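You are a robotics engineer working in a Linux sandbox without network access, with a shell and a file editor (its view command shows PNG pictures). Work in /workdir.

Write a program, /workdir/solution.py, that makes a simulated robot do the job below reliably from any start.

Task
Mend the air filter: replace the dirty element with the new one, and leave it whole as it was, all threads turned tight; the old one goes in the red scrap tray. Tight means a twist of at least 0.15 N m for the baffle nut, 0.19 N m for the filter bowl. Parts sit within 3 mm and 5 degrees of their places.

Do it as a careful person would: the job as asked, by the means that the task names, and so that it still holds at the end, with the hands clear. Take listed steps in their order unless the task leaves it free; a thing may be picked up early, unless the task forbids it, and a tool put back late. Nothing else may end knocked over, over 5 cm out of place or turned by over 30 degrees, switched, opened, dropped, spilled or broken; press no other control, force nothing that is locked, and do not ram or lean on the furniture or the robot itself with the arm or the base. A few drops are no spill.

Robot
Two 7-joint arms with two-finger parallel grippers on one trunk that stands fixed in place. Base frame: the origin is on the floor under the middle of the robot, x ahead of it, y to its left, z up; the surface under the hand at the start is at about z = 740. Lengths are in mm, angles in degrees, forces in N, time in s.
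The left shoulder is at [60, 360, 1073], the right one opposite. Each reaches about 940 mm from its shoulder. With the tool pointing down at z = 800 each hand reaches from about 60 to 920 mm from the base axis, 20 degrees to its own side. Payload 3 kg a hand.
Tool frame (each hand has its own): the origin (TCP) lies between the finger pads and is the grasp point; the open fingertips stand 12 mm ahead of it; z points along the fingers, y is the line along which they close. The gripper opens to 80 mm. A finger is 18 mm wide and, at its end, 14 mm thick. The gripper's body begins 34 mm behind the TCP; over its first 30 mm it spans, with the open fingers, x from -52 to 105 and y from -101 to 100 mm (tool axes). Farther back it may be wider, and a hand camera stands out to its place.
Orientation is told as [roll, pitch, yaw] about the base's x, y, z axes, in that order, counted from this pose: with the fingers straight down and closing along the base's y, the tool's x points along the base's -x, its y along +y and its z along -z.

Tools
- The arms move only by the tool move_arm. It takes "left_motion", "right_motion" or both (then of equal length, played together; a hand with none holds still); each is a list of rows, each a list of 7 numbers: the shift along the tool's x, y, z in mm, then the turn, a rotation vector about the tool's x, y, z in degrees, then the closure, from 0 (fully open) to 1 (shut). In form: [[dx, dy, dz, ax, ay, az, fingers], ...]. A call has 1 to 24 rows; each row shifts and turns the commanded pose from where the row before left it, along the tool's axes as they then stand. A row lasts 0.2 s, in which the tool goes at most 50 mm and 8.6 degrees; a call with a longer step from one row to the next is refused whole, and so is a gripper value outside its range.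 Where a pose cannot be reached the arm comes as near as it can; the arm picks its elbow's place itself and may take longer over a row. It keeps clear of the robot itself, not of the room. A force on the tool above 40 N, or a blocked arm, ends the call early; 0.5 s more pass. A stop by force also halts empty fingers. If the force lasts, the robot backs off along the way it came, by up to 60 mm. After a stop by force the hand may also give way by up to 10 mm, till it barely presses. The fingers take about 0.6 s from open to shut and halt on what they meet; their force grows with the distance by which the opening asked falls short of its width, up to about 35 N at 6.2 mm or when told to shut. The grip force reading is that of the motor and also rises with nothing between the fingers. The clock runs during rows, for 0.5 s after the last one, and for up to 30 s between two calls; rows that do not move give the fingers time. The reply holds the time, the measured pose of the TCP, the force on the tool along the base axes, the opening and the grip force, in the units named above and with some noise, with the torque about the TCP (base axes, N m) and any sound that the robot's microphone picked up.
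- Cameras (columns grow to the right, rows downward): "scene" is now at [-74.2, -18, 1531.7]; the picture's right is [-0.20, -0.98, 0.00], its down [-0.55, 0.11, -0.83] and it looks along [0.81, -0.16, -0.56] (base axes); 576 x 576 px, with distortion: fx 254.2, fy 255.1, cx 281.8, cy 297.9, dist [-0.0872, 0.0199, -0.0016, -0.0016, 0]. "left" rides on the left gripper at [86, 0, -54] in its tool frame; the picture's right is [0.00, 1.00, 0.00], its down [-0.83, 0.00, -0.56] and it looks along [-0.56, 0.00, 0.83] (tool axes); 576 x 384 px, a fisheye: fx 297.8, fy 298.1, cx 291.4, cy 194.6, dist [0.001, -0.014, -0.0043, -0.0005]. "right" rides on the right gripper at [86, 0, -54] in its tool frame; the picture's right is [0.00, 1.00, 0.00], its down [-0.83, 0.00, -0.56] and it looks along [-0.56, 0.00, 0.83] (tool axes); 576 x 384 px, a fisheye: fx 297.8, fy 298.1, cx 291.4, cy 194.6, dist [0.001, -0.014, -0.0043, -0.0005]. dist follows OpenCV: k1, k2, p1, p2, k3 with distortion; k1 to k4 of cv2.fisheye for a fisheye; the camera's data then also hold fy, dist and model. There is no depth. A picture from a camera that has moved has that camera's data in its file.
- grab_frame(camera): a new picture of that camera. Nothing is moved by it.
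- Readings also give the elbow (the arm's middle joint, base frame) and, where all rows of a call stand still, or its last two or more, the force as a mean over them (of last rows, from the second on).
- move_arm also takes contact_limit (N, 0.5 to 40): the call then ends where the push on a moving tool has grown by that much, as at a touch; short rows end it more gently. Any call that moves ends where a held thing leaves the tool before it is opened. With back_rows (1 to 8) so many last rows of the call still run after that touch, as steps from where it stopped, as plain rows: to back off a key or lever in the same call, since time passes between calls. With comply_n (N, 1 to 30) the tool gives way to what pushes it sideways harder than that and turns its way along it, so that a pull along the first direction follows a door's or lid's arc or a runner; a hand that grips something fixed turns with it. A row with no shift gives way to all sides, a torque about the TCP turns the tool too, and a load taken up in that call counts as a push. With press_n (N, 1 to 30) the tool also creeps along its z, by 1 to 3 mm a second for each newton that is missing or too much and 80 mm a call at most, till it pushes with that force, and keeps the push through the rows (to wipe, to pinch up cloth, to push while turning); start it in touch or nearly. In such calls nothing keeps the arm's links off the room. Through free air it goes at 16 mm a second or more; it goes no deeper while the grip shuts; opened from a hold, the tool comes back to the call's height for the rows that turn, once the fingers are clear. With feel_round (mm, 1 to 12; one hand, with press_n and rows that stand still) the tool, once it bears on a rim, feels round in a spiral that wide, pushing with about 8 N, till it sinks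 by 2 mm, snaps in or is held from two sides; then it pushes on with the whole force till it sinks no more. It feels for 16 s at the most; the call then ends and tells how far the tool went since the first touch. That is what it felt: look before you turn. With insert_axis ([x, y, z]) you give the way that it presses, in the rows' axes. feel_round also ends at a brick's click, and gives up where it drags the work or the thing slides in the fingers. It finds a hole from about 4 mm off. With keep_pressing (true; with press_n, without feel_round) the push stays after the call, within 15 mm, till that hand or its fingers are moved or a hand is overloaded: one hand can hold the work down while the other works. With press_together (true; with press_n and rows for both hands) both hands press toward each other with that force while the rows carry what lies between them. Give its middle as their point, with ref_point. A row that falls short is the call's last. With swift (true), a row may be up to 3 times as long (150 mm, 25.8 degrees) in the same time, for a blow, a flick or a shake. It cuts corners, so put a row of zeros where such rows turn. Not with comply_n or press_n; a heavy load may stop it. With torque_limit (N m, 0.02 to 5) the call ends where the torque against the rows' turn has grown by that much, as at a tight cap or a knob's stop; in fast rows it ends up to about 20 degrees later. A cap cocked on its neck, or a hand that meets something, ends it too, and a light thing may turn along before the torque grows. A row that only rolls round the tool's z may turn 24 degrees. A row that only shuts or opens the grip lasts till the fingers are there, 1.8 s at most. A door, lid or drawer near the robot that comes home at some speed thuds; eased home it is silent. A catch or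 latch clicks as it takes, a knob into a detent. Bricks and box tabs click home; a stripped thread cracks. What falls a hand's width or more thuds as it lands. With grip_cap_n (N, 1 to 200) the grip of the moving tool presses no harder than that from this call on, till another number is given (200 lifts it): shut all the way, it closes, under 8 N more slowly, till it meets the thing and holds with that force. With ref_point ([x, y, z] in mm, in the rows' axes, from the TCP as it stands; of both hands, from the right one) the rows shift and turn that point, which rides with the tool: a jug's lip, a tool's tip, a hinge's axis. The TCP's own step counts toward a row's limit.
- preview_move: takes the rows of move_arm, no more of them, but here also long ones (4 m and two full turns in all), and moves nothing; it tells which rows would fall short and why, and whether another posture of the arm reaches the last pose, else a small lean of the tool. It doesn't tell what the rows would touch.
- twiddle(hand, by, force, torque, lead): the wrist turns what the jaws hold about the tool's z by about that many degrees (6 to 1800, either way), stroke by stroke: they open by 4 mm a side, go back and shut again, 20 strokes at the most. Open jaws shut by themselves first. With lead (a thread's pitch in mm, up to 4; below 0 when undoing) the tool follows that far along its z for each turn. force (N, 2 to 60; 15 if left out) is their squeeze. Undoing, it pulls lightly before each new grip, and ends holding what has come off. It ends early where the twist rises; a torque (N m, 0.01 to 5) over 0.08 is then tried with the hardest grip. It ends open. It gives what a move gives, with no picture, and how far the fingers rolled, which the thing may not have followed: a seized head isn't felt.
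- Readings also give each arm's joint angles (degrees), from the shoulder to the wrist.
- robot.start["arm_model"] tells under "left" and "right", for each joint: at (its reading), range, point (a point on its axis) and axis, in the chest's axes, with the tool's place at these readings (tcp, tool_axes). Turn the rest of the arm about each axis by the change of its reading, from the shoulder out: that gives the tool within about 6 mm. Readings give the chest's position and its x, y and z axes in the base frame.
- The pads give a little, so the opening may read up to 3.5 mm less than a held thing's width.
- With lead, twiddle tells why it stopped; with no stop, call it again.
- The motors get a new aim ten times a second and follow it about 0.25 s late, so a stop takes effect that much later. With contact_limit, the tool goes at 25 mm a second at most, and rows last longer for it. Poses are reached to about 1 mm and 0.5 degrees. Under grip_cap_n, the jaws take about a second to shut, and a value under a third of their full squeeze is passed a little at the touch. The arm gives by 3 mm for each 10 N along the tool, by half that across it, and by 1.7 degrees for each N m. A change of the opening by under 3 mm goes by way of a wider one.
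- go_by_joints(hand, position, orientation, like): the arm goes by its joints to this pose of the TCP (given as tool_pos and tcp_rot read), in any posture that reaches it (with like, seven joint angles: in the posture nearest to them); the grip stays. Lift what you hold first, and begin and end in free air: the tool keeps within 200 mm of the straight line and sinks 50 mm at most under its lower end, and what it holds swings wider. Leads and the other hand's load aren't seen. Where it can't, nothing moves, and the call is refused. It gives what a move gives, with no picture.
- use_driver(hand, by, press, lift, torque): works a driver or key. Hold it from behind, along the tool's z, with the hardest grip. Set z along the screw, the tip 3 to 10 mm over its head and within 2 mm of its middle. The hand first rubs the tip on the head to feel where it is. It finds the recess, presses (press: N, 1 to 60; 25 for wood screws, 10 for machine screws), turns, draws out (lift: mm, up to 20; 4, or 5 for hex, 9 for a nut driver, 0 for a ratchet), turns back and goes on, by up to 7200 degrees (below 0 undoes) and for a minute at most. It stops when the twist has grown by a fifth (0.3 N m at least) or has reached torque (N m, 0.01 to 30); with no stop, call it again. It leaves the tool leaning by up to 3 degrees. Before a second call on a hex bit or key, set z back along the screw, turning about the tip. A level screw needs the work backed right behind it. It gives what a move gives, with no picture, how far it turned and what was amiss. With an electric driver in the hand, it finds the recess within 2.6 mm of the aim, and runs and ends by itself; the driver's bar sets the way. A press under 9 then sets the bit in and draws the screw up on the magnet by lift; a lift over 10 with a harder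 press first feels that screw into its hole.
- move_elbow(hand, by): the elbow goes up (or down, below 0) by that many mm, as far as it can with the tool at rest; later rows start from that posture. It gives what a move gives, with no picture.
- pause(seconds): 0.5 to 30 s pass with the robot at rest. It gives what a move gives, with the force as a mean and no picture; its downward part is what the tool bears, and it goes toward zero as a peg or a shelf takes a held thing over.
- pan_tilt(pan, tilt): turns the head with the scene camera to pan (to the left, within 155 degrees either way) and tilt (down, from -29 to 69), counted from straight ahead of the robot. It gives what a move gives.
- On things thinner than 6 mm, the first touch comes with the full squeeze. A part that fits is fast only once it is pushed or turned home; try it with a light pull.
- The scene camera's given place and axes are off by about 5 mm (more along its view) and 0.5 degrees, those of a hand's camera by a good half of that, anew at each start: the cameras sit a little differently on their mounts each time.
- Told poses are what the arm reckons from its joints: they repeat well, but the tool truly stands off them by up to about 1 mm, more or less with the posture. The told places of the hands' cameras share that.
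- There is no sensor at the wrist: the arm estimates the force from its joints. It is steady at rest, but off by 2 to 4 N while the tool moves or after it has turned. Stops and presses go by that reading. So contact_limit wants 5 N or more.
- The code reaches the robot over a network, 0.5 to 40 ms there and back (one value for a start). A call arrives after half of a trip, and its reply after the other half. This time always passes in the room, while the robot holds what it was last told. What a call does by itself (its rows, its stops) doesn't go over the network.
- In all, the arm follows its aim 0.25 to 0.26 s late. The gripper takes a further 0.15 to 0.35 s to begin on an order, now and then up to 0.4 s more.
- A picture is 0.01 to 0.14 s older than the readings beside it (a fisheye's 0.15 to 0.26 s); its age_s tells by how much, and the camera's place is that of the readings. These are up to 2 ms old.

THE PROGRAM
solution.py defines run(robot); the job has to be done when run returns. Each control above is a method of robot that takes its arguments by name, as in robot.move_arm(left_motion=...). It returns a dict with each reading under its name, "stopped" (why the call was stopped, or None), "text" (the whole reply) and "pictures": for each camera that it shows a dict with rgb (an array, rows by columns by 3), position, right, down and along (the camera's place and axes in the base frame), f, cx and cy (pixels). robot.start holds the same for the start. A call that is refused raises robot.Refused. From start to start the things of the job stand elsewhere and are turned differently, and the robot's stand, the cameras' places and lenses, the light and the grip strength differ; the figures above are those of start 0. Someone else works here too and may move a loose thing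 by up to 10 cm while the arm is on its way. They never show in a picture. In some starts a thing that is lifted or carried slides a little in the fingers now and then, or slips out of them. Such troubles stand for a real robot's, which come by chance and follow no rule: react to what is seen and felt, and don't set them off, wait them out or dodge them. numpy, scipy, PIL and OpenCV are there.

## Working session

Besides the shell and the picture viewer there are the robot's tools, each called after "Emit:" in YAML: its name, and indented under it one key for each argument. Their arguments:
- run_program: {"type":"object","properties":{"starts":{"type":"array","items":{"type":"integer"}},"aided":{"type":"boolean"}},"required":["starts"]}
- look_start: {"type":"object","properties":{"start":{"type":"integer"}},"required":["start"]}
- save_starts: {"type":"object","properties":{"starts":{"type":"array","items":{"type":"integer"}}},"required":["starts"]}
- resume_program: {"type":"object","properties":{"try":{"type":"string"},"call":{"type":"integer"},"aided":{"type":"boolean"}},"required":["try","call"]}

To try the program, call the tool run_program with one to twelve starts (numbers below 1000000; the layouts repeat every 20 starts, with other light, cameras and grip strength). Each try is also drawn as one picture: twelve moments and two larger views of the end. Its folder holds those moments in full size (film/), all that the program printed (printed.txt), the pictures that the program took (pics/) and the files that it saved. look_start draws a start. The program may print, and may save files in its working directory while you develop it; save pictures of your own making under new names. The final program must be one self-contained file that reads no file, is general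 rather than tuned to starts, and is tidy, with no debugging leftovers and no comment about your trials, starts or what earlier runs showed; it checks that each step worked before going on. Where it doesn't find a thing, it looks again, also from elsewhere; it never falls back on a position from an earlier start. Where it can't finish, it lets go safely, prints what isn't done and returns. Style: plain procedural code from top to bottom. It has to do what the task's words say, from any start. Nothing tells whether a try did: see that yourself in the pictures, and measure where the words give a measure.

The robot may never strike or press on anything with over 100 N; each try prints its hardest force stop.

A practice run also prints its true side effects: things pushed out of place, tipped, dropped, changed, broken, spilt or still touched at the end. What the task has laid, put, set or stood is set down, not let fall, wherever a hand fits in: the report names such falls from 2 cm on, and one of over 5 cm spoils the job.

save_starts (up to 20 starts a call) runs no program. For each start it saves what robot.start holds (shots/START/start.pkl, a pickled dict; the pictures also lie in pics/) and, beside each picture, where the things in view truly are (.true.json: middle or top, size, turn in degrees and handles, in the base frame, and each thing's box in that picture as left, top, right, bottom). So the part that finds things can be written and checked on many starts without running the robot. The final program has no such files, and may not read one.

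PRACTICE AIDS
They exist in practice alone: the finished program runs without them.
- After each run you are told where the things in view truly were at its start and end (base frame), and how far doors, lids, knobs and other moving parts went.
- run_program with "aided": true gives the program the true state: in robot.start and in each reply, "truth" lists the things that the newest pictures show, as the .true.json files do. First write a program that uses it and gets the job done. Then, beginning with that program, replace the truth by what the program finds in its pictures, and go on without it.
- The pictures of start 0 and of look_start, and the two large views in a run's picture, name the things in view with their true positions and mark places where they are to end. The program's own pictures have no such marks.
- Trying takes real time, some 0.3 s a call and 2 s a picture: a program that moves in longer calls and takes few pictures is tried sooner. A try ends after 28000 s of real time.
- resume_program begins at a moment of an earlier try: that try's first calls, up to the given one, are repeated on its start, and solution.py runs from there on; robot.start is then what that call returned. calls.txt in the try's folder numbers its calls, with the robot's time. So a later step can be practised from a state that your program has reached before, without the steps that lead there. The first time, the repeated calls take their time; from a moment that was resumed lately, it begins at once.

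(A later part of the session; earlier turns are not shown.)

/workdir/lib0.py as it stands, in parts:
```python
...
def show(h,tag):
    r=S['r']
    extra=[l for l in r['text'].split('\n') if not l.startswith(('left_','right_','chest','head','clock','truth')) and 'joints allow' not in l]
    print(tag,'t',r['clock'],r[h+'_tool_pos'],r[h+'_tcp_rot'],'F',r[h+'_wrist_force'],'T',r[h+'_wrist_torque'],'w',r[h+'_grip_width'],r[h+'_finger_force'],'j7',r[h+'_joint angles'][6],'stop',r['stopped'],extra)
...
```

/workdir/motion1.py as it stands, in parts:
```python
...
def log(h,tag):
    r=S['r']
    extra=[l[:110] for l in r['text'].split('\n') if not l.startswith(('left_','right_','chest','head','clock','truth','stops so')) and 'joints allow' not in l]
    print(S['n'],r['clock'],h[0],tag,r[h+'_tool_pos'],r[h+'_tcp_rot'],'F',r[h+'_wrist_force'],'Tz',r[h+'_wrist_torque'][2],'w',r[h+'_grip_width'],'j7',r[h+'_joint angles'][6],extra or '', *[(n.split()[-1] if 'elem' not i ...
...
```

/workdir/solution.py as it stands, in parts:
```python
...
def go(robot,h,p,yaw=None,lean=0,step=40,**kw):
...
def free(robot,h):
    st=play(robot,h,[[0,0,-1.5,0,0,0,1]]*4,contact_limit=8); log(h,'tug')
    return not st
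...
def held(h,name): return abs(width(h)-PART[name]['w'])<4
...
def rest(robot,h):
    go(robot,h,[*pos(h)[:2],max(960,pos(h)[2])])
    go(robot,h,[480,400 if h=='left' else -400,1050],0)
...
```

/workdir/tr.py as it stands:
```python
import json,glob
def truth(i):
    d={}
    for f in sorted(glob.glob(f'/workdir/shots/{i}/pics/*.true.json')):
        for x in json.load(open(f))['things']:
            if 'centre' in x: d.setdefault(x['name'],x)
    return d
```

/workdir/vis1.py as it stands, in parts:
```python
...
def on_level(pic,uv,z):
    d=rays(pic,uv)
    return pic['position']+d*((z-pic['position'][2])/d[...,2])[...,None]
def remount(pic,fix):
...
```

```bash
cd /workdir && cat > parts/a_head.py <<'EOF'
"""Replace the air filter's element.

The bowl and the baffle nut are unscrewed and stood on the bench, the dirty
element goes into the red tray, the new one onto the stud, and nut and bowl are
screwed tight again. Lengths are in mm, angles in degrees. A part's place is
the middle of its foot, in the base frame.
"""
from types import SimpleNamespace

import cv2
import numpy as np
from scipy import ndimage
from scipy.optimize import least_squares
from scipy.spatial.transform import Rotation

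BENCH = 740.0
TRAY_FLOOR = BENCH + 5
PLATE_TOP = BENCH + 10
CARRY_HEIGHT = BENCH + 135      # a carried part's foot clears the open filter
TRAVEL_HEIGHT = BENCH + 175     # an empty hand clears the whole filter
LOOK_HEIGHT = BENCH + 290       # an empty hand clears the leaflet
PLATE_HALF = np.array([55.0, 70.0])
TRAY_HALF = np.array([55.0, 65.0])
TRAY_HEIGHT = 25.0

SIDE = {"left": 1, "right": -1}
REACH = 765.0                   # from the shoulder, level, with the tool down
WRIST_MIDDLE = -45.0            # the middle of the last joint's range
STROKE = 300.0                  # how far the wrist rolls in one go

BOWL, NUT, DIRTY, NEW, TRAY = "filter bowl", "baffle nut", "dirty element", "new element", "red tray"

# grip: the TCP's height over the foot; seat: the foot's height in the filter;
# rings: (radius, height) of the circles that bound the part's telling colour.
PARTS = {
    BOWL: SimpleNamespace(width=48, height=93, grip=64, seat=BENCH + 52, rings=[(26, 0), (26, 12)],
                          pitch=2, turns=2, tight=0.19, squeeze=17),
    NUT: SimpleNamespace(width=26, height=16, grip=16.5, seat=BENCH + 103, rings=[(16, 0), (16, 3), (13, 16)],
                         pitch=1, turns=6, tight=0.15, squeeze=200),
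    DIRTY: SimpleNamespace(width=26, height=36, grip=28, seat=BENCH + 67, rings=[(13, 0), (13, 36)]),
    NEW: SimpleNamespace(width=26, height=36, grip=28, seat=BENCH + 67, rings=[(4.8, 36)]),
}

WAYS = np.array([[np.cos(a), np.sin(a)] for a in np.radians(np.arange(0, 360, 15))])


EOF
cat > parts/b_vision.py <<'EOF'
# ---------------------------------------------------------------- pictures

def spin(yaw):
    """The matrix of a turn in the plane."""
    c, s = np.cos(np.radians(yaw)), np.sin(np.radians(yaw))
    return np.array([[c, -s], [s, c]])


def gap(a, b):
    """The level distance between two points."""
    return float(np.hypot(a[0] - b[0], a[1] - b[1]))


def at_height(xy, z):
    return np.concatenate([xy, np.full(xy.shape[:-1] + (1,), float(z))], -1)


def grid(x0, x1, y0, y1, step):
    return np.stack(np.mgrid[x0:x1:step, y0:y1:step], -1).astype(float)


def camera_axes(pic):
    return np.array([pic["right"], pic["down"], pic["along"]])


def project(pic, points):
    """The pixels at which points of the base frame show."""
    x, y, z = np.moveaxis((points - pic["position"]) @ camera_axes(pic).T, -1, 0)
    k = pic["dist"]
    if pic["model"] == "fisheye":
        r = np.hypot(x, y) + 1e-9
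        t = np.minimum(np.arctan2(r, z), 1.4)
        scale = t * np.polyval([*k[::-1], 1], t * t) / r
    else:
        z = np.maximum(z, 1.0)
        scale = np.polyval([k[4], k[1], k[0], 1], np.minimum((x * x + y * y) / z ** 2, 4)) / z
    return np.stack([pic["f"] * x * scale + pic["cx"], pic["fy"] * y * scale + pic["cy"]], -1)


def on_level(pic, pixels, z):
    """Where a hand camera's lines of sight through these pixels come down to the height z."""
    xy = (pixels - [pic["cx"], pic["cy"]]) / [pic["f"], pic["fy"]]
    t = r = np.linalg.norm(xy, axis=-1, keepdims=True) + 1e-9
    for _ in range(8):
        t = r / np.polyval([*pic["dist"][::-1], 1], t * t)
    rays = np.concatenate([xy / r * np.sin(t), np.cos(t)], -1) @ camera_axes(pic)
    return pic["position"] + rays * ((z - pic["position"][2]) / np.minimum(rays[..., 2], -0.01))[..., None]


def remount(pic, mount):
    """The picture with its camera shifted (mount[:3]) and turned (mount[3:]) in its own axes."""
    axes = camera_axes(pic)
    right, down, along = Rotation.from_rotvec(mount[3:], degrees=True).as_matrix() @ axes
    return dict(pic, position=pic["position"] + mount[:3] @ axes, right=right, down=down, along=along)


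def tones_at(pic, points):
    """The picture's tones at a table of points; NaN where they are out of view."""
    pixels = project(pic, points).astype(np.float32)
    return cv2.remap(pic["tone"], pixels[..., 0], pixels[..., 1], cv2.INTER_LINEAR, borderValue=(np.nan,) * 3)


def develop(pic):
    """Add the tone: the log of each pixel's colour over the bench's, which is free of light and colour cast."""
    light = np.log(cv2.GaussianBlur(pic["rgb"].astype(np.float32), (0, 0), 0.6) + 4)
    pic = dict(pic, position=np.array(pic["position"], float), tone=light)
    seen = tones_at(pic, at_height(grid(300, 800, -500, 500, 10), BENCH)).reshape(-1, 3)
    seen = seen[np.isfinite(seen[:, 0])]
    seen = seen[np.argsort(seen.sum(1))]
    return dict(pic, tone=light - np.median(seen[int(0.45 * len(seen)):int(0.85 * len(seen))], 0))


def is_green(tone):
    r, g, b = np.moveaxis(tone, -1, 0)
    return (g < -0.3) & (g - r > 0.1) & (np.abs(b - g) < 0.15)


def spot_plate(pics):
    """The rough x, y and yaw of the filter's green plate, or None."""
    points = at_height(grid(300, 950, -450, 450, 4), PLATE_TOP)
    views = [tones_at(pic, points) for pic in pics]
    count = np.maximum(sum(view[..., 1] > -2.5 for view in views), 1)
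    green = sum(is_green(view) for view in views) / count
    light = sum(view.min(-1) > -0.3 for view in views) / count
    best, plate = 0.25, None
    for yaw in range(-90, 90, 10):
        outside = (np.abs(grid(-120, 121, -120, 121, 4) @ spin(yaw)) - PLATE_HALF).max(-1)
        border, around = (outside > -20) & (outside < 0), (outside > 2) & (outside < 22)
        score = cv2.filter2D(green, -1, border / border.sum()) * cv2.filter2D(light, -1, around / around.sum())
        if score.max() > best:
            best, plate = score.max(), np.array([*points.reshape(-1, 3)[score.argmax(), :2], yaw])
    return plate


def plate_edges(pic, plate, within):
    """Points of the plate's outline near where it is expected: rows of column, row, height, axis, sign."""
    edges = []
    across = np.arange(-within - 4, within + 4.01, 0.25)
    for axis, sign in ((0, -1), (0, 1), (1, -1), (1, 1)):
        outward, along = spin(plate[2])[:, axis] * sign, spin(plate[2])[:, 1 - axis]
        z = BENCH if (pic["position"][:2] - plate[:2]) @ outward > PLATE_HALF[axis] else PLATE_TOP
        steps = np.arange(8 - PLATE_HALF[1 - axis], PLATE_HALF[1 - axis] - 7, 4)
        lines = at_height(plate[:2] + steps[:, None, None] * along + (PLATE_HALF[axis] + across)[:, None] * outward, z)
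        for line, tone in zip(lines, tones_at(pic, lines)):
            if np.isfinite(tone).all():
                grey = tone.mean(1)
                i = 16 + ndimage.gaussian_filter1d(np.exp(grey), 3, order=1)[16:-16].argmax()
                if is_green(tone[i - 16:i - 10].mean(0)) and grey[i + 12] > max(-0.6, grey[i - 12] + 0.2):
                    edges.append([*project(pic, line[i]), z, axis, sign])
    return np.array(edges).reshape(-1, 5)


def edge_misses(guess, pics, edges, play):
    """How far the edge points lie off the guessed plate (guess[:3]), seen with the guessed mount (guess[3:])."""
    misses = [guess[3:] / play]
    for pic, points in zip(pics, edges):
        seen = on_level(remount(pic, guess[3:]), points[:, :2], points[:, 2])
        local = (seen[:, :2] - guess[:2]) @ spin(guess[2])
        axis = points[:, 3].astype(int)
        misses.append(local[np.arange(len(axis)), axis] * points[:, 4] - PLATE_HALF[axis])
    return np.concatenate(misses)


def fit_plate(pics, plate):
    """The plate's exact x, y and yaw, followed by the camera's mount error (from several views), or None."""
    guess = np.r_[plate, np.zeros(6)]
    play = np.array([4, 4, 5, 0.4, 0.4, 0.4]) * (1 if len(pics) > 1 else 0.001)
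    for within in (14, 4):
        edges = [plate_edges(remount(pic, guess[3:]), guess[:3], within) for pic in pics]
        fit = least_squares(edge_misses, guess, args=(pics, edges, play), loss="soft_l1", f_scale=0.5)
        guess = fit.x
    axes = np.concatenate(edges)[np.abs(fit.fun[6:]) < 1, 3]
    return guess if min(np.sum(axes == 0), np.sum(axes == 1)) >= 15 * len(pics) else None


def colour_mask(pic, name):
    """The pixels with the thing's telling colour; the new element is told by its dark bore."""
    r, g, b = np.moveaxis(pic["tone"], -1, 0)
    if name == BOWL:
        return (b - r > 0.28) & (b - g > 0.15)
    if name == NUT:
        return g < -1.05
    if name == DIRTY:
        return (r - g > 0.15) & (g - b > 0.5 * (r - g))
    if name == TRAY:
        return r - g > 0.35
    return g - cv2.morphologyEx(g, cv2.MORPH_CLOSE, np.ones((31, 31))) < -0.45


def outline_misses(guess, pic, shape, level, extents):
    """How far a shape at the guessed x, y and yaw stands out of a blob, in pixels, all round."""
    points = np.c_[guess[:2] + shape[:, :2] @ spin(guess[2]).T, level + shape[:, 2]]
    return (project(pic, points) @ WAYS.T).max(0) - extents


def match_blobs(pic, mask, shape, level):
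    """The x, y and yaw of each blob of the mask that has the outline of this shape on this level."""
    matches = []
    size = np.ptp(shape, axis=0).max()
    for contour in cv2.findContours(mask.astype(np.uint8), cv2.RETR_LIST, cv2.CHAIN_APPROX_NONE)[0]:
        if cv2.contourArea(contour, oriented=True) > -8:
            continue
        middle = on_level(pic, contour[:, 0].mean(0), level + shape[:, 2].mean())
        allowed = 0.7 + 0.05 * size * pic["f"] / np.linalg.norm(middle - pic["position"])
        guess, data = np.r_[middle[:2], 0], (pic, shape, level, (contour[:, 0] @ WAYS.T).max(0) + 0.3)
        if gap(middle, pic["position"]) < 500 and abs(outline_misses(guess, *data).mean()) < 2 * allowed:
            guess[2] = min(range(0, 360, 20), key=lambda yaw: outline_misses(np.r_[guess[:2], yaw], *data).std())
            fit = least_squares(outline_misses, guess, args=data, loss="cauchy", max_nfev=20)
            if np.percentile(np.abs(fit.fun), 80) < allowed:
                matches.append(fit.x)
    return matches


def sightings(pic, name, level):
    """The places on this level where the picture shows something like this part, upright."""
    shape = np.concatenate([at_height(radius * WAYS, z) for radius, z in PARTS[name].rings])
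    places = []
    for match in match_blobs(pic, colour_mask(pic, name), shape, level):
        if name == NEW:
            face = tones_at(pic, at_height(match[:2] + 9 * WAYS[None], level + PARTS[NEW].height))
            if not (face.min() > -0.6 and np.ptp(face[..., 1]) < 0.25):
                continue
        places.append(np.r_[match[:2], level])
    return places


EOF
cat > t6.py <<'EOF'
exec(open('parts/a_head.py').read()+open('parts/b_vision.py').read())
import pickle,glob,time
from tr import truth
load=lambda f: pickle.load(open(f,'rb'))
np.set_printoptions(precision=2,suppress=True,linewidth=200)
for run in ['011_start1','011_start2','011_start3']:
    D=[load(f) for f in sorted(glob.glob(f'runs/{run}/*plate.pkl'))]
    P=[develop(d['pic']) for d in D]; c=D[0]['truth']['filter head']['centre']
    sv=[develop(d['pic']) for d in map(load,glob.glob(f'runs/{run}/*survey.pkl')) if d['cam']==D[0]['cam']]
    for Q in (P,P[:3],P[::2],P[1::2],P[:2],P+sv,P[:3]+sv):
        t=time.time(); x=fit_plate(Q,[c[0]+5,c[1]-4,3]); print(c,x,round(time.time()-t,2))
    for p in P+sv: print('   ',fit_plate([remount(p,x[3:])],x[:3])[:3]-x[:3],len(plate_edges(remount(p,x[3:]),x[:3],4)))
box=np.array([[x*55,y*65,z] for x in (-1,1) for y in (-1,1) for z in (0,25)],float)
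for i in range(20):
    s=load(f'shots/{i}/start.pkl'); T=truth(i); c=T['filter head']['centre']
    P={k:develop(p) for k,p in s['pictures'].items()}
    print(i,spot_plate(list(P.values()))-[*c[:2],0],[p[:2]-T['new element']['centre'][:2] for p in sightings(P['left'],NEW,T['new element']['foot_top_z'][0])],[m[:2]-T['red scrap tray']['centre'][:2] for m in match_blobs(P['right'],colour_mask(P['right'],TRAY),box,740)])
EOF
python t6.py
```

```text
[653.0, 60.0, 795.0] [653.25  60.1   -0.21   0.41   0.43   6.18   0.11   0.15   0.09] 0.14
[653.0, 60.0, 795.0] [653.2   60.16  -0.19   0.12   0.38   6.08   0.11   0.1    0.06] 0.11
[653.0, 60.0, 795.0] [653.18  60.05  -0.18   0.88   0.69   6.16   0.05   0.22   0.14] 0.08
[653.0, 60.0, 795.0] [653.32  59.98  -0.21  -0.58   0.64   6.49   0.06  -0.02  -0.02] 0.08
[653.0, 60.0, 795.0] [653.34  60.05  -0.13  -0.3    0.56   6.21   0.09   0.03   0.02] 0.07
[653.0, 60.0, 795.0] [653.28  60.04  -0.02   0.07  -0.     6.09   0.21   0.04   0.19] 0.18
[653.0, 60.0, 795.0] [653.23  60.1    0.04  -0.04   0.04   5.94   0.19   0.01   0.2 ] 0.14
    [-0.09  0.    0.07] 54
    [0.09 0.15 0.02] 86
    [-0.06  0.05 -0.15] 82
    [ 0.1  -0.09 -0.18] 50
    [ 0.07 -0.24  0.16] 84
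[603.0, 10.0, 795.0] [602.54  10.35  -0.     1.55  -4.19   0.2    0.     0.1    0.1 ] 0.15
[603.0, 10.0, 795.0] [602.57  10.39   0.04   1.33  -3.88   0.16  -0.06   0.05   0.06] 0.1
[603.0, 10.0, 795.0] [602.57  10.31   0.05   1.98  -3.79  -0.07  -0.08   0.17   0.14] 0.07
[603.0, 10.0, 795.0] [602.52  10.26  -0.01   0.34  -3.63   0.86  -0.12  -0.09  -0.05] 0.08
[603.0, 10.0, 795.0] [602.75  10.4    0.06   1.17  -3.47   0.52  -0.12   0.01   0.03] 0.08
[603.0, 10.0, 795.0] [602.55  10.31   0.06   0.44  -3.21   0.34  -0.22  -0.15   0.06] 0.17
[603.0, 10.0, 795.0] [602.59  10.34   0.16   0.45  -2.81   0.32  -0.3   -0.17   0.11] 0.14
    [0.   0.05 0.06] 69
    [0.03 0.24 0.03] 86
    [-0.11 -0.05 -0.13] 86Traceback (most recent call last):
  File "/workdir/t6.py", line 12, in <module>
    for p in P+sv: print('   ',fit_plate([remount(p,x[3:])],x[:3])[:3]-x[:3],len(plate_edges(remount(p,x[3:]),x[:3],4)))
                               ~~~~~~~~~~~~~~~~~~~~~~~~~~~~~~~~~~~^^^^
TypeError: 'NoneType' object is not subscriptable
```

```bash
cd /workdir && python - <<'EOF'
import re
s=open('parts/b_vision.py').read()
s=s.replace('''def is_green(tone):
    r, g, b = np.moveaxis(tone, -1, 0)
    return (g < -0.3) & (g - r > 0.1) & (np.abs(b - g) < 0.15)''','''def is_green(tone, least):
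    r, g, b = np.moveaxis(tone, -1, 0)
    return (g < -0.3) & (g - r > least) & (np.abs(b - g) < 0.15)''')
s=s.replace("is_green(view) for","is_green(view, 0.1) for").replace("is_green(tone[i - 16:i - 10].mean(0))","is_green(tone[i - 16:i - 8].mean(0), 0.05)")
open('parts/b_vision.py','w').write(s)
EOF
python t6.py
```

```text
[653.0, 60.0, 795.0] [653.27  60.07  -0.2    0.37   0.28   6.19   0.14   0.14   0.08] 0.15
[653.0, 60.0, 795.0] [653.23  60.14  -0.19   0.14   0.25   6.06   0.15   0.1    0.06] 0.11
[653.0, 60.0, 795.0] [653.2   60.03  -0.17   1.02   0.57   6.19   0.09   0.25   0.16] 0.08
[653.0, 60.0, 795.0] [653.32  59.96  -0.18  -0.63   0.51   6.55   0.09  -0.02  -0.03] 0.07
[653.0, 60.0, 795.0] [653.34  60.07  -0.14  -0.14   0.32   6.12   0.16   0.05   0.03] 0.08
[653.0, 60.0, 795.0] [653.28  60.03  -0.03  -0.    -0.19   6.06   0.25   0.03   0.16] 0.19
[653.0, 60.0, 795.0] [653.25  60.08   0.01  -0.05  -0.21   5.89   0.26   0.02   0.17] 0.14
    [-0.09 -0.03  0.01] 59
    [0.1  0.17 0.03] 88
    [-0.05  0.01 -0.12] 89
    [ 0.09 -0.13 -0.18] 59
    [ 0.08 -0.31  0.13] 90
[603.0, 10.0, 795.0] [602.54  10.31   0.01   1.53  -4.22   0.3    0.     0.09   0.1 ] 0.12
[603.0, 10.0, 795.0] [602.57  10.38   0.05   1.4   -3.84   0.2   -0.07   0.07   0.07] 0.11
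[603.0, 10.0, 795.0] [602.58  10.28   0.08   2.33  -3.54   0.04  -0.13   0.24   0.17] 0.08
[603.0, 10.0, 795.0] [602.51  10.15  -0.01  -0.04  -3.48   1.11  -0.15  -0.15  -0.09] 0.08
[603.0, 10.0, 795.0] [602.73  10.39   0.09   1.22  -3.56   0.5   -0.11   0.02   0.03] 0.08
[603.0, 10.0, 795.0] [602.54  10.26   0.08   0.4   -3.1    0.48  -0.24  -0.15   0.07] 0.14
[603.0, 10.0, 795.0] [602.59  10.33   0.16   0.4   -2.88   0.34  -0.28  -0.17   0.1 ] 0.13
    [0.01 0.03 0.06] 73
    [0.02 0.23 0.03] 89
    [-0.12 -0.05 -0.13] 89
    [-0.19 -0.22 -0.27] 63
    [ 0.04 -0.25  0.03] 87
[603.0, 110.0, 795.0] [602.98 110.15   0.19   3.55  -1.11   2.93   0.01  -0.25  -0.07] 0.16
[603.0, 110.0, 795.0] [602.99 110.24   0.24   3.47  -0.75   2.84  -0.08  -0.26  -0.08] 0.11
[603.0, 110.0, 795.0] [602.89 110.14   0.12   4.72  -0.85   3.19  -0.04  -0.04   0.01] 0.08
[603.0, 110.0, 795.0] [603.09 109.95   0.31   1.84  -0.93   3.07  -0.03  -0.58  -0.12] 0.08
[603.0, 110.0, 795.0] [602.99 110.04   0.37   2.63  -0.79   2.67  -0.07  -0.4   -0.11] 0.07
[603.0, 110.0, 795.0] [603.   110.1    0.02   2.79  -0.82   2.9   -0.06  -0.36  -0.29] 0.16
[603.0, 110.0, 795.0] [603.01 110.19   0.08   2.66  -0.8    2.72  -0.06  -0.4   -0.29] 0.13
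    [-0.18  0.03  0.03] 59
    [0.17 0.05 0.13] 88
    [-0.07  0.17 -0.14] 92
    [-0.02 -0.27 -0.22] 60
    [ 0.11 -0.27 -0.02] 88
0 [-1. -2.  0.] [array([ 0.06, -0.07])] []
1 [-1.  2.  0.] [array([-4.44,  1.11])] [array([-4.43, -0.28])]
2 [ 1. -4.  0.] [array([ 2.55, -1.05])] [array([ 3.63, -6.31])]
3 [ 1. -8.  0.] [array([-1.16, -5.12])] []
4 [ 1. -2.  0.] [] [array([-5.89,  3.81])]
5 [-1.  2.  0.] [array([-1.97,  1.31])] [array([3.68, 0.8 ])]
6 [-3.  2.  0.] [array([-0.68, -1.5 ])] [array([0.67, 2.46])]
7 [1. 2. 0.] [] [array([ 0.23, -4.12])]
8 [-3. -4.  0.] [array([-1.39, -1.93])] [array([0.84, 0.33])]
9 [1. 0. 0.] [array([ 0.5 , -1.81])] [array([0.31, 1.23])]
10 [ 1. -2.  0.] [array([-0.09, -1.94])] [array([-1.53, -1.18])]
11 [-5. -2.  0.] [array([-0.61,  1.17])] []
12 [-1. -4.  0.] [array([-0.2 ,  0.74])] [array([ 3.52, -2.74])]
13 [5. 0. 0.] [array([ 3.37, -0.06])] [array([ 6.54, -3.66])]
14 [-1.  0.  0.] [array([0.38, 2.8 ])] [array([ 3.  , -0.74])]
15 [ 1. -4.  0.] [array([ 0.11, -2.28])] [array([ 9.44, -5.18])]
16 [-5.  0.  0.] [array([-4.26, -0.75])] [array([0.96, 0.87])]
17 [-1.  0.  0.] [array([-0.52, -3.32])] [array([1.24, 0.32])]
18 [-1.  0.  0.] [array([-4.41, -2.88])] [array([-0.92,  2.19])]
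19 [-3. -4.  0.] [array([-0.01,  0.54])] [array([-2.49,  0.74])]
```

```bash
cd /workdir && python - <<'EOF'
s=open('parts/b_vision.py').read()
i=s.index('def sightings')
s=s[:i]+'''def sightings(pic, name, level):
    """The places on this level where the picture shows something like this thing, upright."""
    if name == TRAY:
        shape = np.concatenate([at_height(CORNERS * TRAY_HALF, z) for z in (0, TRAY_HEIGHT)])
    else:
        shape = np.concatenate([at_height(radius * WAYS, z) for radius, z in PARTS[name].rings])
    places = []
    for match in match_blobs(pic, colour_mask(pic, name), shape, level):
        if name == NEW:
            face = tones_at(pic, at_height(match[:2] + 9 * WAYS[None], level + PARTS[NEW].height))
            if not (face.min() > -0.6 and np.ptp(face[..., 1]) < 0.25):
                continue
        places.append(np.r_[match[:2], level])
    return places


def seen_in_both(first, second, name):
    """The place at which two pictures from different points agree on the thing, or None.

    What is only printed on the leaflet doesn't stand on the bench, so they never agree on that.
    """
    pairs = [(gap(a, b), b) for level in (BENCH, TRAY_FLOOR, PLATE_TOP)
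             for a in sightings(first, name, level) for b in sightings(second, name, level)]
    miss, place = min(pairs, key=lambda pair: pair[0], default=(np.inf, None))
    return place if miss < 4 else None


def is_bare(pic, xy):
    """Whether the picture shows nothing but bench round this point."""
    tone = tones_at(pic, at_height(xy + grid(-45, 46, -45, 46, 3), BENCH))
    return bool(np.abs(tone).max() < 0.35 and np.ptp(tone.mean(-1)) < 0.25)


'''
open('parts/b_vision.py','w').write(s)
s=open('parts/a_head.py').read()
s=s.replace('''np.arange(0, 360, 15))])
''','''np.arange(0, 360, 15))])
CORNERS = np.array([[-1, -1], [-1, 1], [1, 1], [1, -1]])
''').replace('''
BOWL, NUT,''','''
# The hand as boxes: the middle's offset ahead, half length, half width, underside's height over the TCP.
HAND_BOXES = [(0, 12, 48, -12), (0, 35, 101, 34), (-60, 45, 35, 34)]

BOWL, NUT,''')
open('parts/a_head.py','w').write(s)
EOF
cat > parts/c_motion.py <<'EOF'
# ---------------------------------------------------------------- moving the hand in use

def reading(job, name):
    return np.array(job.now[f"{job.hand}_{name}"], float)


def tool_axes(yaw, pitch, roll):
    return Rotation.from_euler("xyz", [roll, pitch, yaw], degrees=True).as_matrix() @ np.diag([-1.0, 1.0, -1.0])


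def tool_angles(job):
    """The tool's yaw, counted on past half a turn as the wrist stands, its pitch and its roll."""
    roll, pitch, yaw = reading(job, "tcp_rot")
    rough = SIDE[job.hand] * reading(job, "joint angles")[6]
    return np.array([rough + (yaw - rough + 180) % 360 - 180, pitch, roll])


def stroke_start(job, way):
    """The yaw from which the wrist can roll a whole stroke clockwise (way 1) or anticlockwise (way -1)."""
    to_middle = SIDE[job.hand] * (WRIST_MIDDLE - reading(job, "joint angles")[6])
    return tool_angles(job)[0] + to_middle + way * STROKE / 2


def shoulder(hand):
    return np.array([60.0, 360.0 * SIDE[hand]])


def reaches(hand, *points):
    return all(gap(point, shoulder(hand)) <= REACH for point in points)


def within_reach(hand, point):
    """The x and y nearest to this point that the hand reaches."""
    return shoulder(hand) + (point[:2] - shoulder(hand)) * min(1, REACH / gap(point, shoulder(hand)))


def play(job, steps, **options):
    """Play steps (shift and turn) with the fingers as last set. True if nothing stopped them."""
    rows = [[*map(float, step), 1 - job.opening / 80] for step in steps]
    for i in range(0, len(rows), 24):
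        job.now = job.robot.move_arm(**{f"{job.hand}_motion": rows[i:i + 24]}, **options)
        if job.now["stopped"]:
            return False
    return True


def set_fingers(job, opening, squeeze=200):
    job.opening = min(opening, 80)
    play(job, [np.zeros(6)], grip_cap_n=squeeze)


def holds(job, name):
    return job.opening == 0 and abs(reading(job, "grip_width") - PARTS[name].width) < 4


def glide(job, xy, z, yaw=None, step=40, **options):
    """Go straight to this point, ending with the fingers straight down. True if nothing stopped it."""
    start = tool_angles(job)
    shift = np.r_[xy[:2], z] - reading(job, "tool_pos")
    turn = np.array([start[0] if yaw is None else yaw, 0, 0]) - start
    count = int(max(np.linalg.norm(shift) / step, np.linalg.norm(turn) / 8)) + 1
    axes = [tool_axes(*(start + turn * i / count)) for i in range(count + 1)]
    steps = [np.r_[a.T @ shift / count, Rotation.from_matrix(a.T @ b).as_rotvec(degrees=True)]
             for a, b in zip(axes, axes[1:])]
    return play(job, steps, **options)


def twist_steps(angle, pitch=0, step=23.5):
    """Steps that roll the tool clockwise, seen from above, following a thread of this pitch."""
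    count = int(abs(angle) / step) + 1
    return [[0, 0, pitch * angle / 360 / count, 0, 0, angle / count]] * count


def roll_to(job, yaw):
    return play(job, twist_steps(tool_angles(job)[0] - yaw))


def travel(job, xy, z, yaw=0):
    """Rise clear of the things on the bench, then go over to this point. True if nothing stopped it."""
    here, clear = reading(job, "tool_pos"), min(z, TRAVEL_HEIGHT)
    if here[2] < clear - 5 and not glide(job, here, clear, step=25):
        return False
    if abs(tool_angles(job)[0] - yaw) > 70 and not roll_to(job, yaw):
        return False
    return glide(job, xy, z, yaw)


def feel_down(job, xy, z):
    """Sink slowly to this height or until something is touched, in two legs to stay on the line."""
    if reading(job, "tool_pos")[2] > z + 25 and not glide(job, xy, z + 15, step=5, contact_limit=7):
        return False
    return glide(job, xy, z, step=3, contact_limit=7)


def look(job):
    """A picture from the hand's camera, taken once the hand has come to rest."""
    job.now = job.robot.pause(seconds=0.5)
    pic = job.robot.grab_frame(camera=job.hand)["pictures"][job.hand]
    return remount(develop(pic), job.mounts.get(job.hand, np.zeros(6)))


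def look_from_above(job, xy):
    travel(job, within_reach(job.hand, xy), LOOK_HEIGHT)
    return look(job)


def stand_aside(job):
    travel(job, [450, 450 * SIDE[job.hand]], LOOK_HEIGHT)


def use_hand(job, *points):
    """Go on with a hand that reaches all these points, or else with the one nearer to the first."""
    able = [hand for hand in SIDE if reaches(hand, *points)]
    if job.hand not in able:
        hand = min(able or SIDE, key=lambda hand: gap(points[0], shoulder(hand)))
        if hand != job.hand:
            stand_aside(job)
            job.hand, job.opening = hand, 80


EOF
cat > parts/d_job.py <<'EOF'
# ---------------------------------------------------------------- finding things

def find_filter(job, pics):
    """Find the filter roughly in these pictures, adding views from above while they don't show it."""
    for xy in ([550, 0], [550, 150], [550, -150], [400, 0]):
        job.plate = spot_plate(pics) if len(pics) > 2 else None
        if job.plate is not None:
            return
        pics = pics + [look_from_above(job, np.array(xy))]
    raise RuntimeError("the filter is nowhere to be seen")


def calibrate(job):
    """Measure the filter's plate and how the hand's camera sits, from views all round the plate."""
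    for _ in range(3):
        xy = within_reach(job.hand, job.plate)
        pics = [look_from_above(job, xy)]
        for yaw in (0, -90, -180):
            travel(job, xy, TRAVEL_HEIGHT + 15, yaw * SIDE[job.hand])
            pics.append(look(job))
        fit = fit_plate(pics, job.plate)
        if fit is not None:
            job.plate, job.mounts[job.hand] = fit[:3], fit[3:]
            job.views += pics
            return
        find_filter(job, pics)
    raise RuntimeError("the filter's plate can't be measured")


def hover_over_filter(job, z):
    """Go over the filter and measure anew where its axis stands. True if nothing stopped the hand."""
    for _ in range(3):
        if not travel(job, job.plate, z):
            return False
        fit = fit_plate([look(job)], job.plate)
        if fit is None:
            find_filter(job, [])
            continue
        moved, job.plate = gap(fit, job.plate), fit[:3]
        if moved < 3:
            return True
    raise RuntimeError("the filter's plate can't be measured")


def search(job, name):
    """Look for a thing from above: first where it was last, then all round the filter."""
    stands = [job.plate[:2] + step for step in ([-110, 200], [-110, -200], [-230, 0], [20, 330], [20, -330], [0, 0])]
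    if name in job.places:
        stands.insert(0, job.places[name][:2] - [20, 0])
    for xy in stands:
        if job.opening > 0:
            use_hand(job, xy)
        pics = [look_from_above(job, xy + [0, aside]) for aside in (-45, 45)]
        job.views += pics
        place = seen_in_both(*pics, name)
        if place is not None:
            job.places[name] = place
            return
    raise RuntimeError(f"the {name} is nowhere to be seen")


def seat_of(job, name):
    return np.r_[job.plate[:2], PARTS[name].seat]


def over_filter(job, point):
    return gap(point, job.plate) < 10


def crowding(job, name, place, yaw):
    """How near the hand, holding the part at this place, comes to the other things; 0 if they are well clear."""
    posts = [(job.plate[:2], 25, BENCH + 145), (job.plate[:2], 55, BENCH + 55)]
    posts += [(job.plate[:2] + [150, y], 0, np.inf) for y in range(-240, 241, 60)]      # the leaflet behind it
    posts += [(at[:2], PARTS[other].width / 2, at[2] + PARTS[other].height)
              for other, at in job.places.items() if other not in (name, TRAY)]
    cost = 0
    for xy, radius, top in posts:
        local = (xy - place[:2]) @ spin(yaw)
        for ahead, length, width, underside in HAND_BOXES:
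            if top + 8 > place[2] + PARTS[name].grip + underside:
                room = (np.abs(local - [ahead, 0]) - [length, width]).max() - radius
                cost += max(0, 25 - room) ** 2
    return cost


def free_yaw(job, name, place):
    """The yaw that leaves the hand most room at this place, unlike those at which it was blocked there."""
    blocked = [yaw for at, yaw in job.blocked if gap(at, place) < 15]
    return min(SIDE[job.hand] * np.arange(-120, 51, 10),
               key=lambda yaw: crowding(job, name, place, yaw) + 3 * abs(yaw)
               + 1e5 * sum(abs(yaw - other) < 40 for other in blocked))


def free_spot(job, name):
    """A bare place on the bench in front of the filter that both hands reach, well away from the other things."""
    others = [at for other, at in job.places.items() if other != name] + [job.plate]
    spots = [xy for xy in job.plate[:2] + grid(-260, -139, -180, 181, 20).reshape(-1, 2)
             if all(reaches(hand, xy) for hand in SIDE)]
    spots.sort(key=lambda xy: 0.2 * gap(xy, job.plate) - min(150, *(gap(xy, at) for at in others)))
    for xy in spots:
        if any(is_bare(pic, xy) for pic in job.views):
            return np.r_[xy, BENCH]
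    raise RuntimeError(f"there is no room on the bench for the {name}")


# ---------------------------------------------------------------- threads

def comes_free(job):
    """Pull lightly at the gripped part."""
    return play(job, [[0, 0, -1.5, 0, 0, 0]] * 4, contact_limit=8)


def regrip(job, name, z, yaw, squeeze=200):
    """Let go of a part in the filter, roll the wrist to this yaw and grip it again at this height."""
    set_fingers(job, PARTS[name].width + 14)
    roll_to(job, yaw)
    if np.linalg.norm(reading(job, "tool_pos") - np.r_[job.plate[:2], z]) > 1:
        glide(job, job.plate, z)
    set_fingers(job, 0, squeeze)


def unscrew(job, name):
    """Undo the gripped part stroke by stroke, under a light pull, until it comes free."""
    part = PARTS[name]
    total = part.turns * 360 + 25
    strokes = int(np.ceil(total / STROKE))
    for done in range(1, strokes + 4):
        pull = [0, 0, -1.5 if done > 1 else 0, 0, 0, 0]
        play(job, [pull] + twist_steps(-total / strokes, part.pitch))
        if done >= strokes and (comes_free(job) or not holds(job, name)):
            return
        risen = part.pitch * min(done * total / strokes / 360, part.turns)
        regrip(job, name, part.seat + part.grip + risen, stroke_start(job, -1))
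    raise RuntimeError(f"the {name} doesn't come off")


def slow_twist(job, pitch):
    """Turn on by a small step and give the twist that the arm then feels."""
    play(job, twist_steps(10, pitch, 4))
    return reading(job, "wrist_torque")[2]


def tighten(job, name):
    """Turn the part on until it holds against the fingers, whose slipping limits the twist."""
    part = PARTS[name]
    for _ in range(4):
        set_fingers(job, part.width + 14)
        roll_to(job, stroke_start(job, 1) - 30)
        glide(job, job.plate, part.seat + part.grip)
        idle = np.mean([slow_twist(job, 0) for _ in range(5)][1:])
        set_fingers(job, 0, part.squeeze)
        twists = []
        while len(twists) < 20 and holds(job, name):
            twists.append(slow_twist(job, part.pitch) - idle)
            if len(twists) >= 9 and np.mean(twists[-4:]) > part.tight + 0.05:
                print(f"The {name} is tight: it holds against {np.mean(twists[-4:]):.2f} N m.")
                return
    raise RuntimeError(f"the {name} doesn't get tight")


def screw_on(job, name):
    """Start the held part on its thread, run it down and tighten it. False if the thread didn't take."""
    part = PARTS[name]
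    left = part.turns * 360 - 30
    top = part.seat + part.grip + part.pitch * part.turns
    if not (roll_to(job, stroke_start(job, 1)) and seek_seat(job, name, top)):
        return False
    play(job, twist_steps(STROKE, part.pitch))
    if comes_free(job):
        return False
    job.screwed.add(name)
    while (left := left - STROKE) > 0:
        regrip(job, name, part.seat + part.grip + part.pitch * left / 360, stroke_start(job, 1), part.squeeze)
        play(job, twist_steps(min(left, STROKE), part.pitch))
    tighten(job, name)
    return True


# ---------------------------------------------------------------- taking and putting

def grip_in_filter(job, name):
    """Grip a part that sits in the filter, and unscrew it if need be. True if it is held and free."""
    part = PARTS[name]
    if not hover_over_filter(job, TRAVEL_HEIGHT):
        return False
    if name in job.screwed:
        roll_to(job, stroke_start(job, -1))
    glide(job, job.plate, part.seat + part.height + 22)
    if not feel_down(job, job.plate, part.seat + part.grip + (0 if name in job.screwed else part.pitch * part.turns)):
        return False
    set_fingers(job, 0)
    if holds(job, name) and name in job.screwed:
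        unscrew(job, name)
        job.screwed.remove(name)
        return True
    return holds(job, name)


def grip_on_bench(job, name):
    """Grip a part that stands free, after a look from afar and one from close by. True if it is held."""
    part, place = PARTS[name], job.places[name]
    yaw = free_yaw(job, name, place)
    if not travel(job, place, max(TRAVEL_HEIGHT, place[2] + part.height + 130), yaw):
        return False
    far = look(job)
    if not any(gap(seen, place) < 12 for seen in sightings(far, name, place[2])):
        return False
    glide(job, place, place[2] + part.height + 45)
    seen = seen_in_both(far, look(job), name)
    if seen is None or gap(seen, place) > 15:
        return False
    job.places[name] = seen
    glide(job, seen, seen[2] + part.height + 35)
    if not feel_down(job, seen, seen[2] + part.grip):
        job.blocked.append((seen, yaw))
        return False
    set_fingers(job, 0)
    return holds(job, name)


def let_go(job, name):
    set_fingers(job, PARTS[name].width + 26)
    glide(job, reading(job, "tool_pos"), TRAVEL_HEIGHT, step=25)


def set_down(job, name, place):
    """Carry the held part to this place and lower it until it stands. False if it doesn't get there."""
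    part = PARTS[name]
    yaw = free_yaw(job, name, place)
    if not (travel(job, place, CARRY_HEIGHT + part.grip, yaw) and glide(job, place, place[2] + part.grip + 45)):
        return False
    feel_down(job, place, place[2] + part.grip - 6)
    if not holds(job, name) or reading(job, "tool_pos")[2] > place[2] + part.grip + 15:
        return False
    let_go(job, name)
    job.places[name] = place
    return True


def put_in_tray(job, name):
    """Stand the held part in the middle of the red tray, wherever that is by now. True if it is seen there."""
    for _ in range(3):
        if not travel(job, job.places[TRAY], CARRY_HEIGHT + PARTS[name].grip):
            return False
        trays = [at for at in sightings(look(job), TRAY, BENCH) if gap(at, job.places[TRAY]) < 25]
        if trays:
            job.places[TRAY] = trays[0]
            return set_down(job, name, np.r_[trays[0][:2], TRAY_FLOOR]) and shows_in_tray(look(job), name)
        search(job, TRAY)
    return False


def shows_in_tray(pic, name):
    return any(gap(at, tray) < 35 for tray in sightings(pic, TRAY, BENCH) for at in sightings(pic, name, TRAY_FLOOR))


def seek_seat(job, name, z):
    """Lower the held part onto the filter, feeling round where it catches. True if it gets down to this height."""
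    feel_down(job, job.plate, z - 5)
    if holds(job, name) and reading(job, "tool_pos")[2] > z + 12:
        play(job, [np.zeros(6)] * 2, press_n=8, feel_round=4)
        feel_down(job, reading(job, "tool_pos"), z - 5)
    return holds(job, name) and reading(job, "tool_pos")[2] < z + 12


def put_in_filter(job, name):
    """Fit the held part into the filter and let go of it. False if it doesn't go in."""
    part = PARTS[name]
    if not (hover_over_filter(job, CARRY_HEIGHT + part.grip) and holds(job, name)):
        return False
    if not (screw_on(job, name) if part.turns else seek_seat(job, name, part.seat + part.grip)):
        return False
    let_go(job, name)
    job.places[name] = seat_of(job, name)
    return True


def put_on_bench(job, name):
    return set_down(job, name, free_spot(job, name))


def lift(job, name):
    return glide(job, reading(job, "tool_pos"), CARRY_HEIGHT + PARTS[name].grip, step=15) and holds(job, name)


def bring(job, name, put):
    """Take the part from wherever it is and put it away, starting over when it has moved, slipped or jammed."""
    for _ in range(8):
        place = job.places[name]
        goal = {put_in_filter: job.plate, put_in_tray: job.places[TRAY], put_on_bench: place}[put]
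        use_hand(job, place, goal)
        job.opening = min(80, PARTS[name].width + 30)
        if job.hand not in job.mounts:
            calibrate(job)
        if not (grip_in_filter if place[2] > PLATE_TOP else grip_on_bench)(job, name):
            let_go(job, name)
            search(job, name)
            continue
        if lift(job, name) and reaches(job.hand, goal) and put(job, name):
            return
        if holds(job, name) and lift(job, name) and put_on_bench(job, name):
            continue
        if holds(job, name):
            raise RuntimeError(f"the {name} can't be set down")
        print(f"The {name} isn't where it should be; looking for it.")
        job.places[name] = reading(job, "tool_pos")
        let_go(job, name)
        if over_filter(job, job.places[name]):
            job.places[name] = seat_of(job, name)
        else:
            search(job, name)
    raise RuntimeError(f"the {name} keeps getting away")


# ---------------------------------------------------------------- the job

def survey(job):
    """Find the filter, the new element and the red tray."""
    pics = {camera: develop(pic) for camera, pic in job.now["pictures"].items()}
    job.views += pics.values()
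    stand_aside(job)
    job.hand = "left"
    find_filter(job, job.views)
    for name in (BOWL, NUT, DIRTY):
        job.places[name] = seat_of(job, name)
    for name in (NEW, TRAY):
        for hand in SIDE:
            for place in sightings(pics[hand], name, BENCH):
                job.places[name] = place
        search(job, name)


def give_up(job):
    """Lower whatever is held onto what is under it, and let go."""
    here = reading(job, "tool_pos")
    if job.opening == 0 and reading(job, "grip_width") > 3:
        feel_down(job, here, BENCH + 14)
    set_fingers(job, reading(job, "grip_width") + 26)


def run(robot):
    job = SimpleNamespace(robot=robot, now=robot.start, hand="right", opening=80, plate=None,
                          places={}, screwed={BOWL, NUT}, mounts={}, views=[], blocked=[])
    steps = [("take off the filter bowl", BOWL, put_on_bench),
             ("take off the baffle nut", NUT, put_on_bench),
             ("put the dirty element in the red tray", DIRTY, put_in_tray),
             ("fit the new element", NEW, put_in_filter),
             ("screw the baffle nut tight", NUT, put_in_filter),
             ("screw the filter bowl tight", BOWL, put_in_filter)]
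    try:
        survey(job)
        while steps:
            bring(job, *steps[0][1:])
            steps.pop(0)
        print("The air filter is mended.")
    except (RuntimeError, robot.Refused) as reason:
        print(f"Stopped: {reason}. Not done: {'; '.join(step[0] for step in steps)}.")
        give_up(job)
    stand_aside(job)
EOF
python - <<'EOF'
s=open('/workdir/parts/a_head.py').read()
s=s.replace("rings=[(13, 0), (13, 36)]),","rings=[(13, 0), (13, 36)],\n                           pitch=0, turns=0),").replace("rings=[(4.8, 36)]),","rings=[(4.8, 36)],\n                         pitch=0, turns=0),")
open('/workdir/parts/a_head.py','w').write(s)
EOF
cat > parts/dev.py <<'EOF'


# ======== practice-only logging ========
import sys, pickle, traceback
_D = dict(n=0, watch=None, f=None, T={})
def _tru(r):
    t = r.get('truth') or []
    if isinstance(t, dict): t = t.get('things', t)
    return {x['name']: x for x in t if 'centre' in x}
def _log(*a):
    if _D['f'] is None: _D['f'] = open('log.txt', 'w')
    print(*a, file=_D['f'], flush=True)
class _Spy:
    def __init__(s, robot): s._r = robot; s.start = robot.start; s.Refused = robot.Refused
    def __getattr__(s, k):
        def call(**kw):
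            names, job, name = [], None, None
            f = sys._getframe(1)
            while f is not None and f.f_code.co_name not in ('run', '_test'):
                if f.f_code.co_name not in ('play', '<listcomp>', 'bring'): names.append(f.f_code.co_name)
                job = f.f_locals.get('job', job); name = f.f_locals.get('name', name); f = f.f_back
            if job is not None and (k == 'grab_frame' or 'set_fingers' in names or 'lift' in names or 'feel_down' in names):
                pickle.dump({a: b for a, b in vars(job).items() if a not in ('robot', 'now', 'views')}, open(f"job_{_D['n']:03d}.pkl", 'wb'))
            r = getattr(s._r, k)(**kw); _D['n'] += 1
            T = _tru(r)
            for n, x in T.items():
                o = _D['T'].get(n)
                if o and n != name and np.linalg.norm(np.subtract(o['centre'], x['centre'])) > 3: _log('   MOVED', n, o['centre'], x['centre'])
            _D['T'].update(T)
            if k == 'grab_frame':
                pickle.dump({'pic': r['pictures'][kw['camera']], 'truth': T, 'cam': kw['camera'], 'mount': job and job.mounts.get(job.hand), 'name': name},
                            open(f"snap_{_D['n']:03d}_{names[1] if len(names) > 1 else ''}_{(name or '')[:3]}.pkl", 'wb'))
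                _log(_D['n'], 'pic', '<'.join(names), job and job.plate is not None and job.plate.round(1), job and job.places.get(name, np.zeros(0)).round(1))
            elif job is not None and k != 'pause':
                h = job.hand
                extra = [l[:130] for l in r['text'].split('\n') if not l.startswith(('left_', 'right_', 'chest', 'head', 'clock', 'truth', 'stops so')) and 'joints allow' not in l]
                x = T.get(name); hd = T.get('filter head')
                _log(_D['n'], r['clock'], h[0], '<'.join(names[:3]), r[h + '_tool_pos'], r[h + '_tcp_rot'], 'F', r[h + '_wrist_force'], 'Tz', r[h + '_wrist_torque'][2], 'w', r[h + '_grip_width'], 'j7', r[h + '_joint angles'][6],
                     x and (name[:3], *[int(a) for a in x['centre']], int(x['yaw']), x['tilt']) or '', hd and (*[int(a) for a in hd['centre'][:2]], int(hd['yaw'])) or '', extra or '')
            return r
        return call
_run = run
def run(robot):
    (globals().get('_test') or _run)(_Spy(robot))
EOF
cat > build.sh <<'EOF'
#!/bin/bash
# build.sh [dev [testfile]]
cd /workdir; cat parts/[a-d]_*.py > solution.py; cp solution.py clean.py
if [ "$1" = dev ]; then cat parts/dev.py >> solution.py; [ -n "$2" ] && cat $2 >> solution.py; fi
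python -m py_compile solution.py
EOF
chmod +x build.sh; ./build.sh dev
```

```text
(no output)
```

Emit:
run_program:
  starts: [9]
  aided: true

```text
start 9: the program ran to its end; ended at 299 s after 237 calls; force stops 1, the hardest at 40 N; side effects: none; picture: runs/012_start9/film.png
truly, at the start (base frame, mm): new element middle [726.0, 193.0, 758.0], turned 107.0 degrees; baffle nut middle [603.0, -90.0, 851.0], turned -90.0 degrees; filter bowl middle [603.0, -90.0, 839.0], turned -90.0 degrees; dirty element middle [603.0, -90.0, 825.0], turned -90.0 degrees; red scrap tray top [599.0, -332.0, 745.0], turned -76.0 degrees; white spares tray middle [593.0, 169.0, 747.0], turned -96.0 degrees; red scrap tray middle [599.0, -332.0, 752.0], turned -76.0 degrees; orange t-shirt middle [602.0, 441.0, 780.0], its own corners (two of the hem, then the upper outer ends) [[646.0, 382.0, 745.0], [598.0, 418.0, 745.0], [609.0, 540.0, 745.0], [685.0, 402.0, 745.0]], the middle of its top edge [595.0, 466.0, 801.0], 17% lying open; leaflet middle [807.0, -60.0, 873.0], turned -94.0 degrees; filter head middle [603.0, -90.0, 795.0], turned -90.0 degrees; shirt basket middle [600.0, 445.0, 765.0], turned -90.0 degrees; blue t-shirt middle [602.0, -619.0, 780.0], its own corners (two of the hem, then the upper outer ends) [[646.0, -678.0, 745.0], [598.0, -642.0, 745.0], [609.0, -520.0, 745.0], [685.0, -658.0, 745.0]], the middle of its top edge [595.0, -594.0, 801.0], 17% lying open; shirt basket middle [600.0, -615.0, 765.0], turned -90.0 degrees
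truly, at the end (base frame, mm): new element middle [726.0, 193.0, 758.0], turned 107.0 degrees; baffle nut middle [465.0, 11.0, 748.0], turned 65.0 degrees; filter bowl middle [464.0, -150.0, 786.0], turned 106.0 degrees; dirty element middle [599.0, -331.0, 763.0], turned -90.0 degrees; red scrap tray top [599.0, -332.0, 745.0], turned -76.0 degrees; orange t-shirt middle [602.0, 441.0, 780.0], its own corners (two of the hem, then the upper outer ends) [[646.0, 382.0, 745.0], [598.0, 418.0, 745.0], [609.0, 540.0, 745.0], [685.0, 402.0, 745.0]], the middle of its top edge [595.0, 466.0, 801.0], 17% lying open; shirt basket middle [600.0, 445.0, 765.0], turned -90.0 degrees; blue t-shirt middle [602.0, -619.0, 780.0], its own corners (two of the hem, then the upper outer ends) [[646.0, -678.0, 745.0], [598.0, -642.0, 745.0], [609.0, -520.0, 745.0], [685.0, -658.0, 745.0]], the middle of its top edge [595.0, -594.0, 801.0], 17% lying open; red scrap tray middle [599.0, -332.0, 752.0], turned -76.0 degrees; shirt basket middle [600.0, -615.0, 765.0], turned -90.0 degrees; white spares tray middle [593.0, 169.0, 747.0], turned -96.0 degrees
Stopped: the new element keeps getting away. Not done: fit the new element; screw the baffle nut tight; screw the filter bowl tight.
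```

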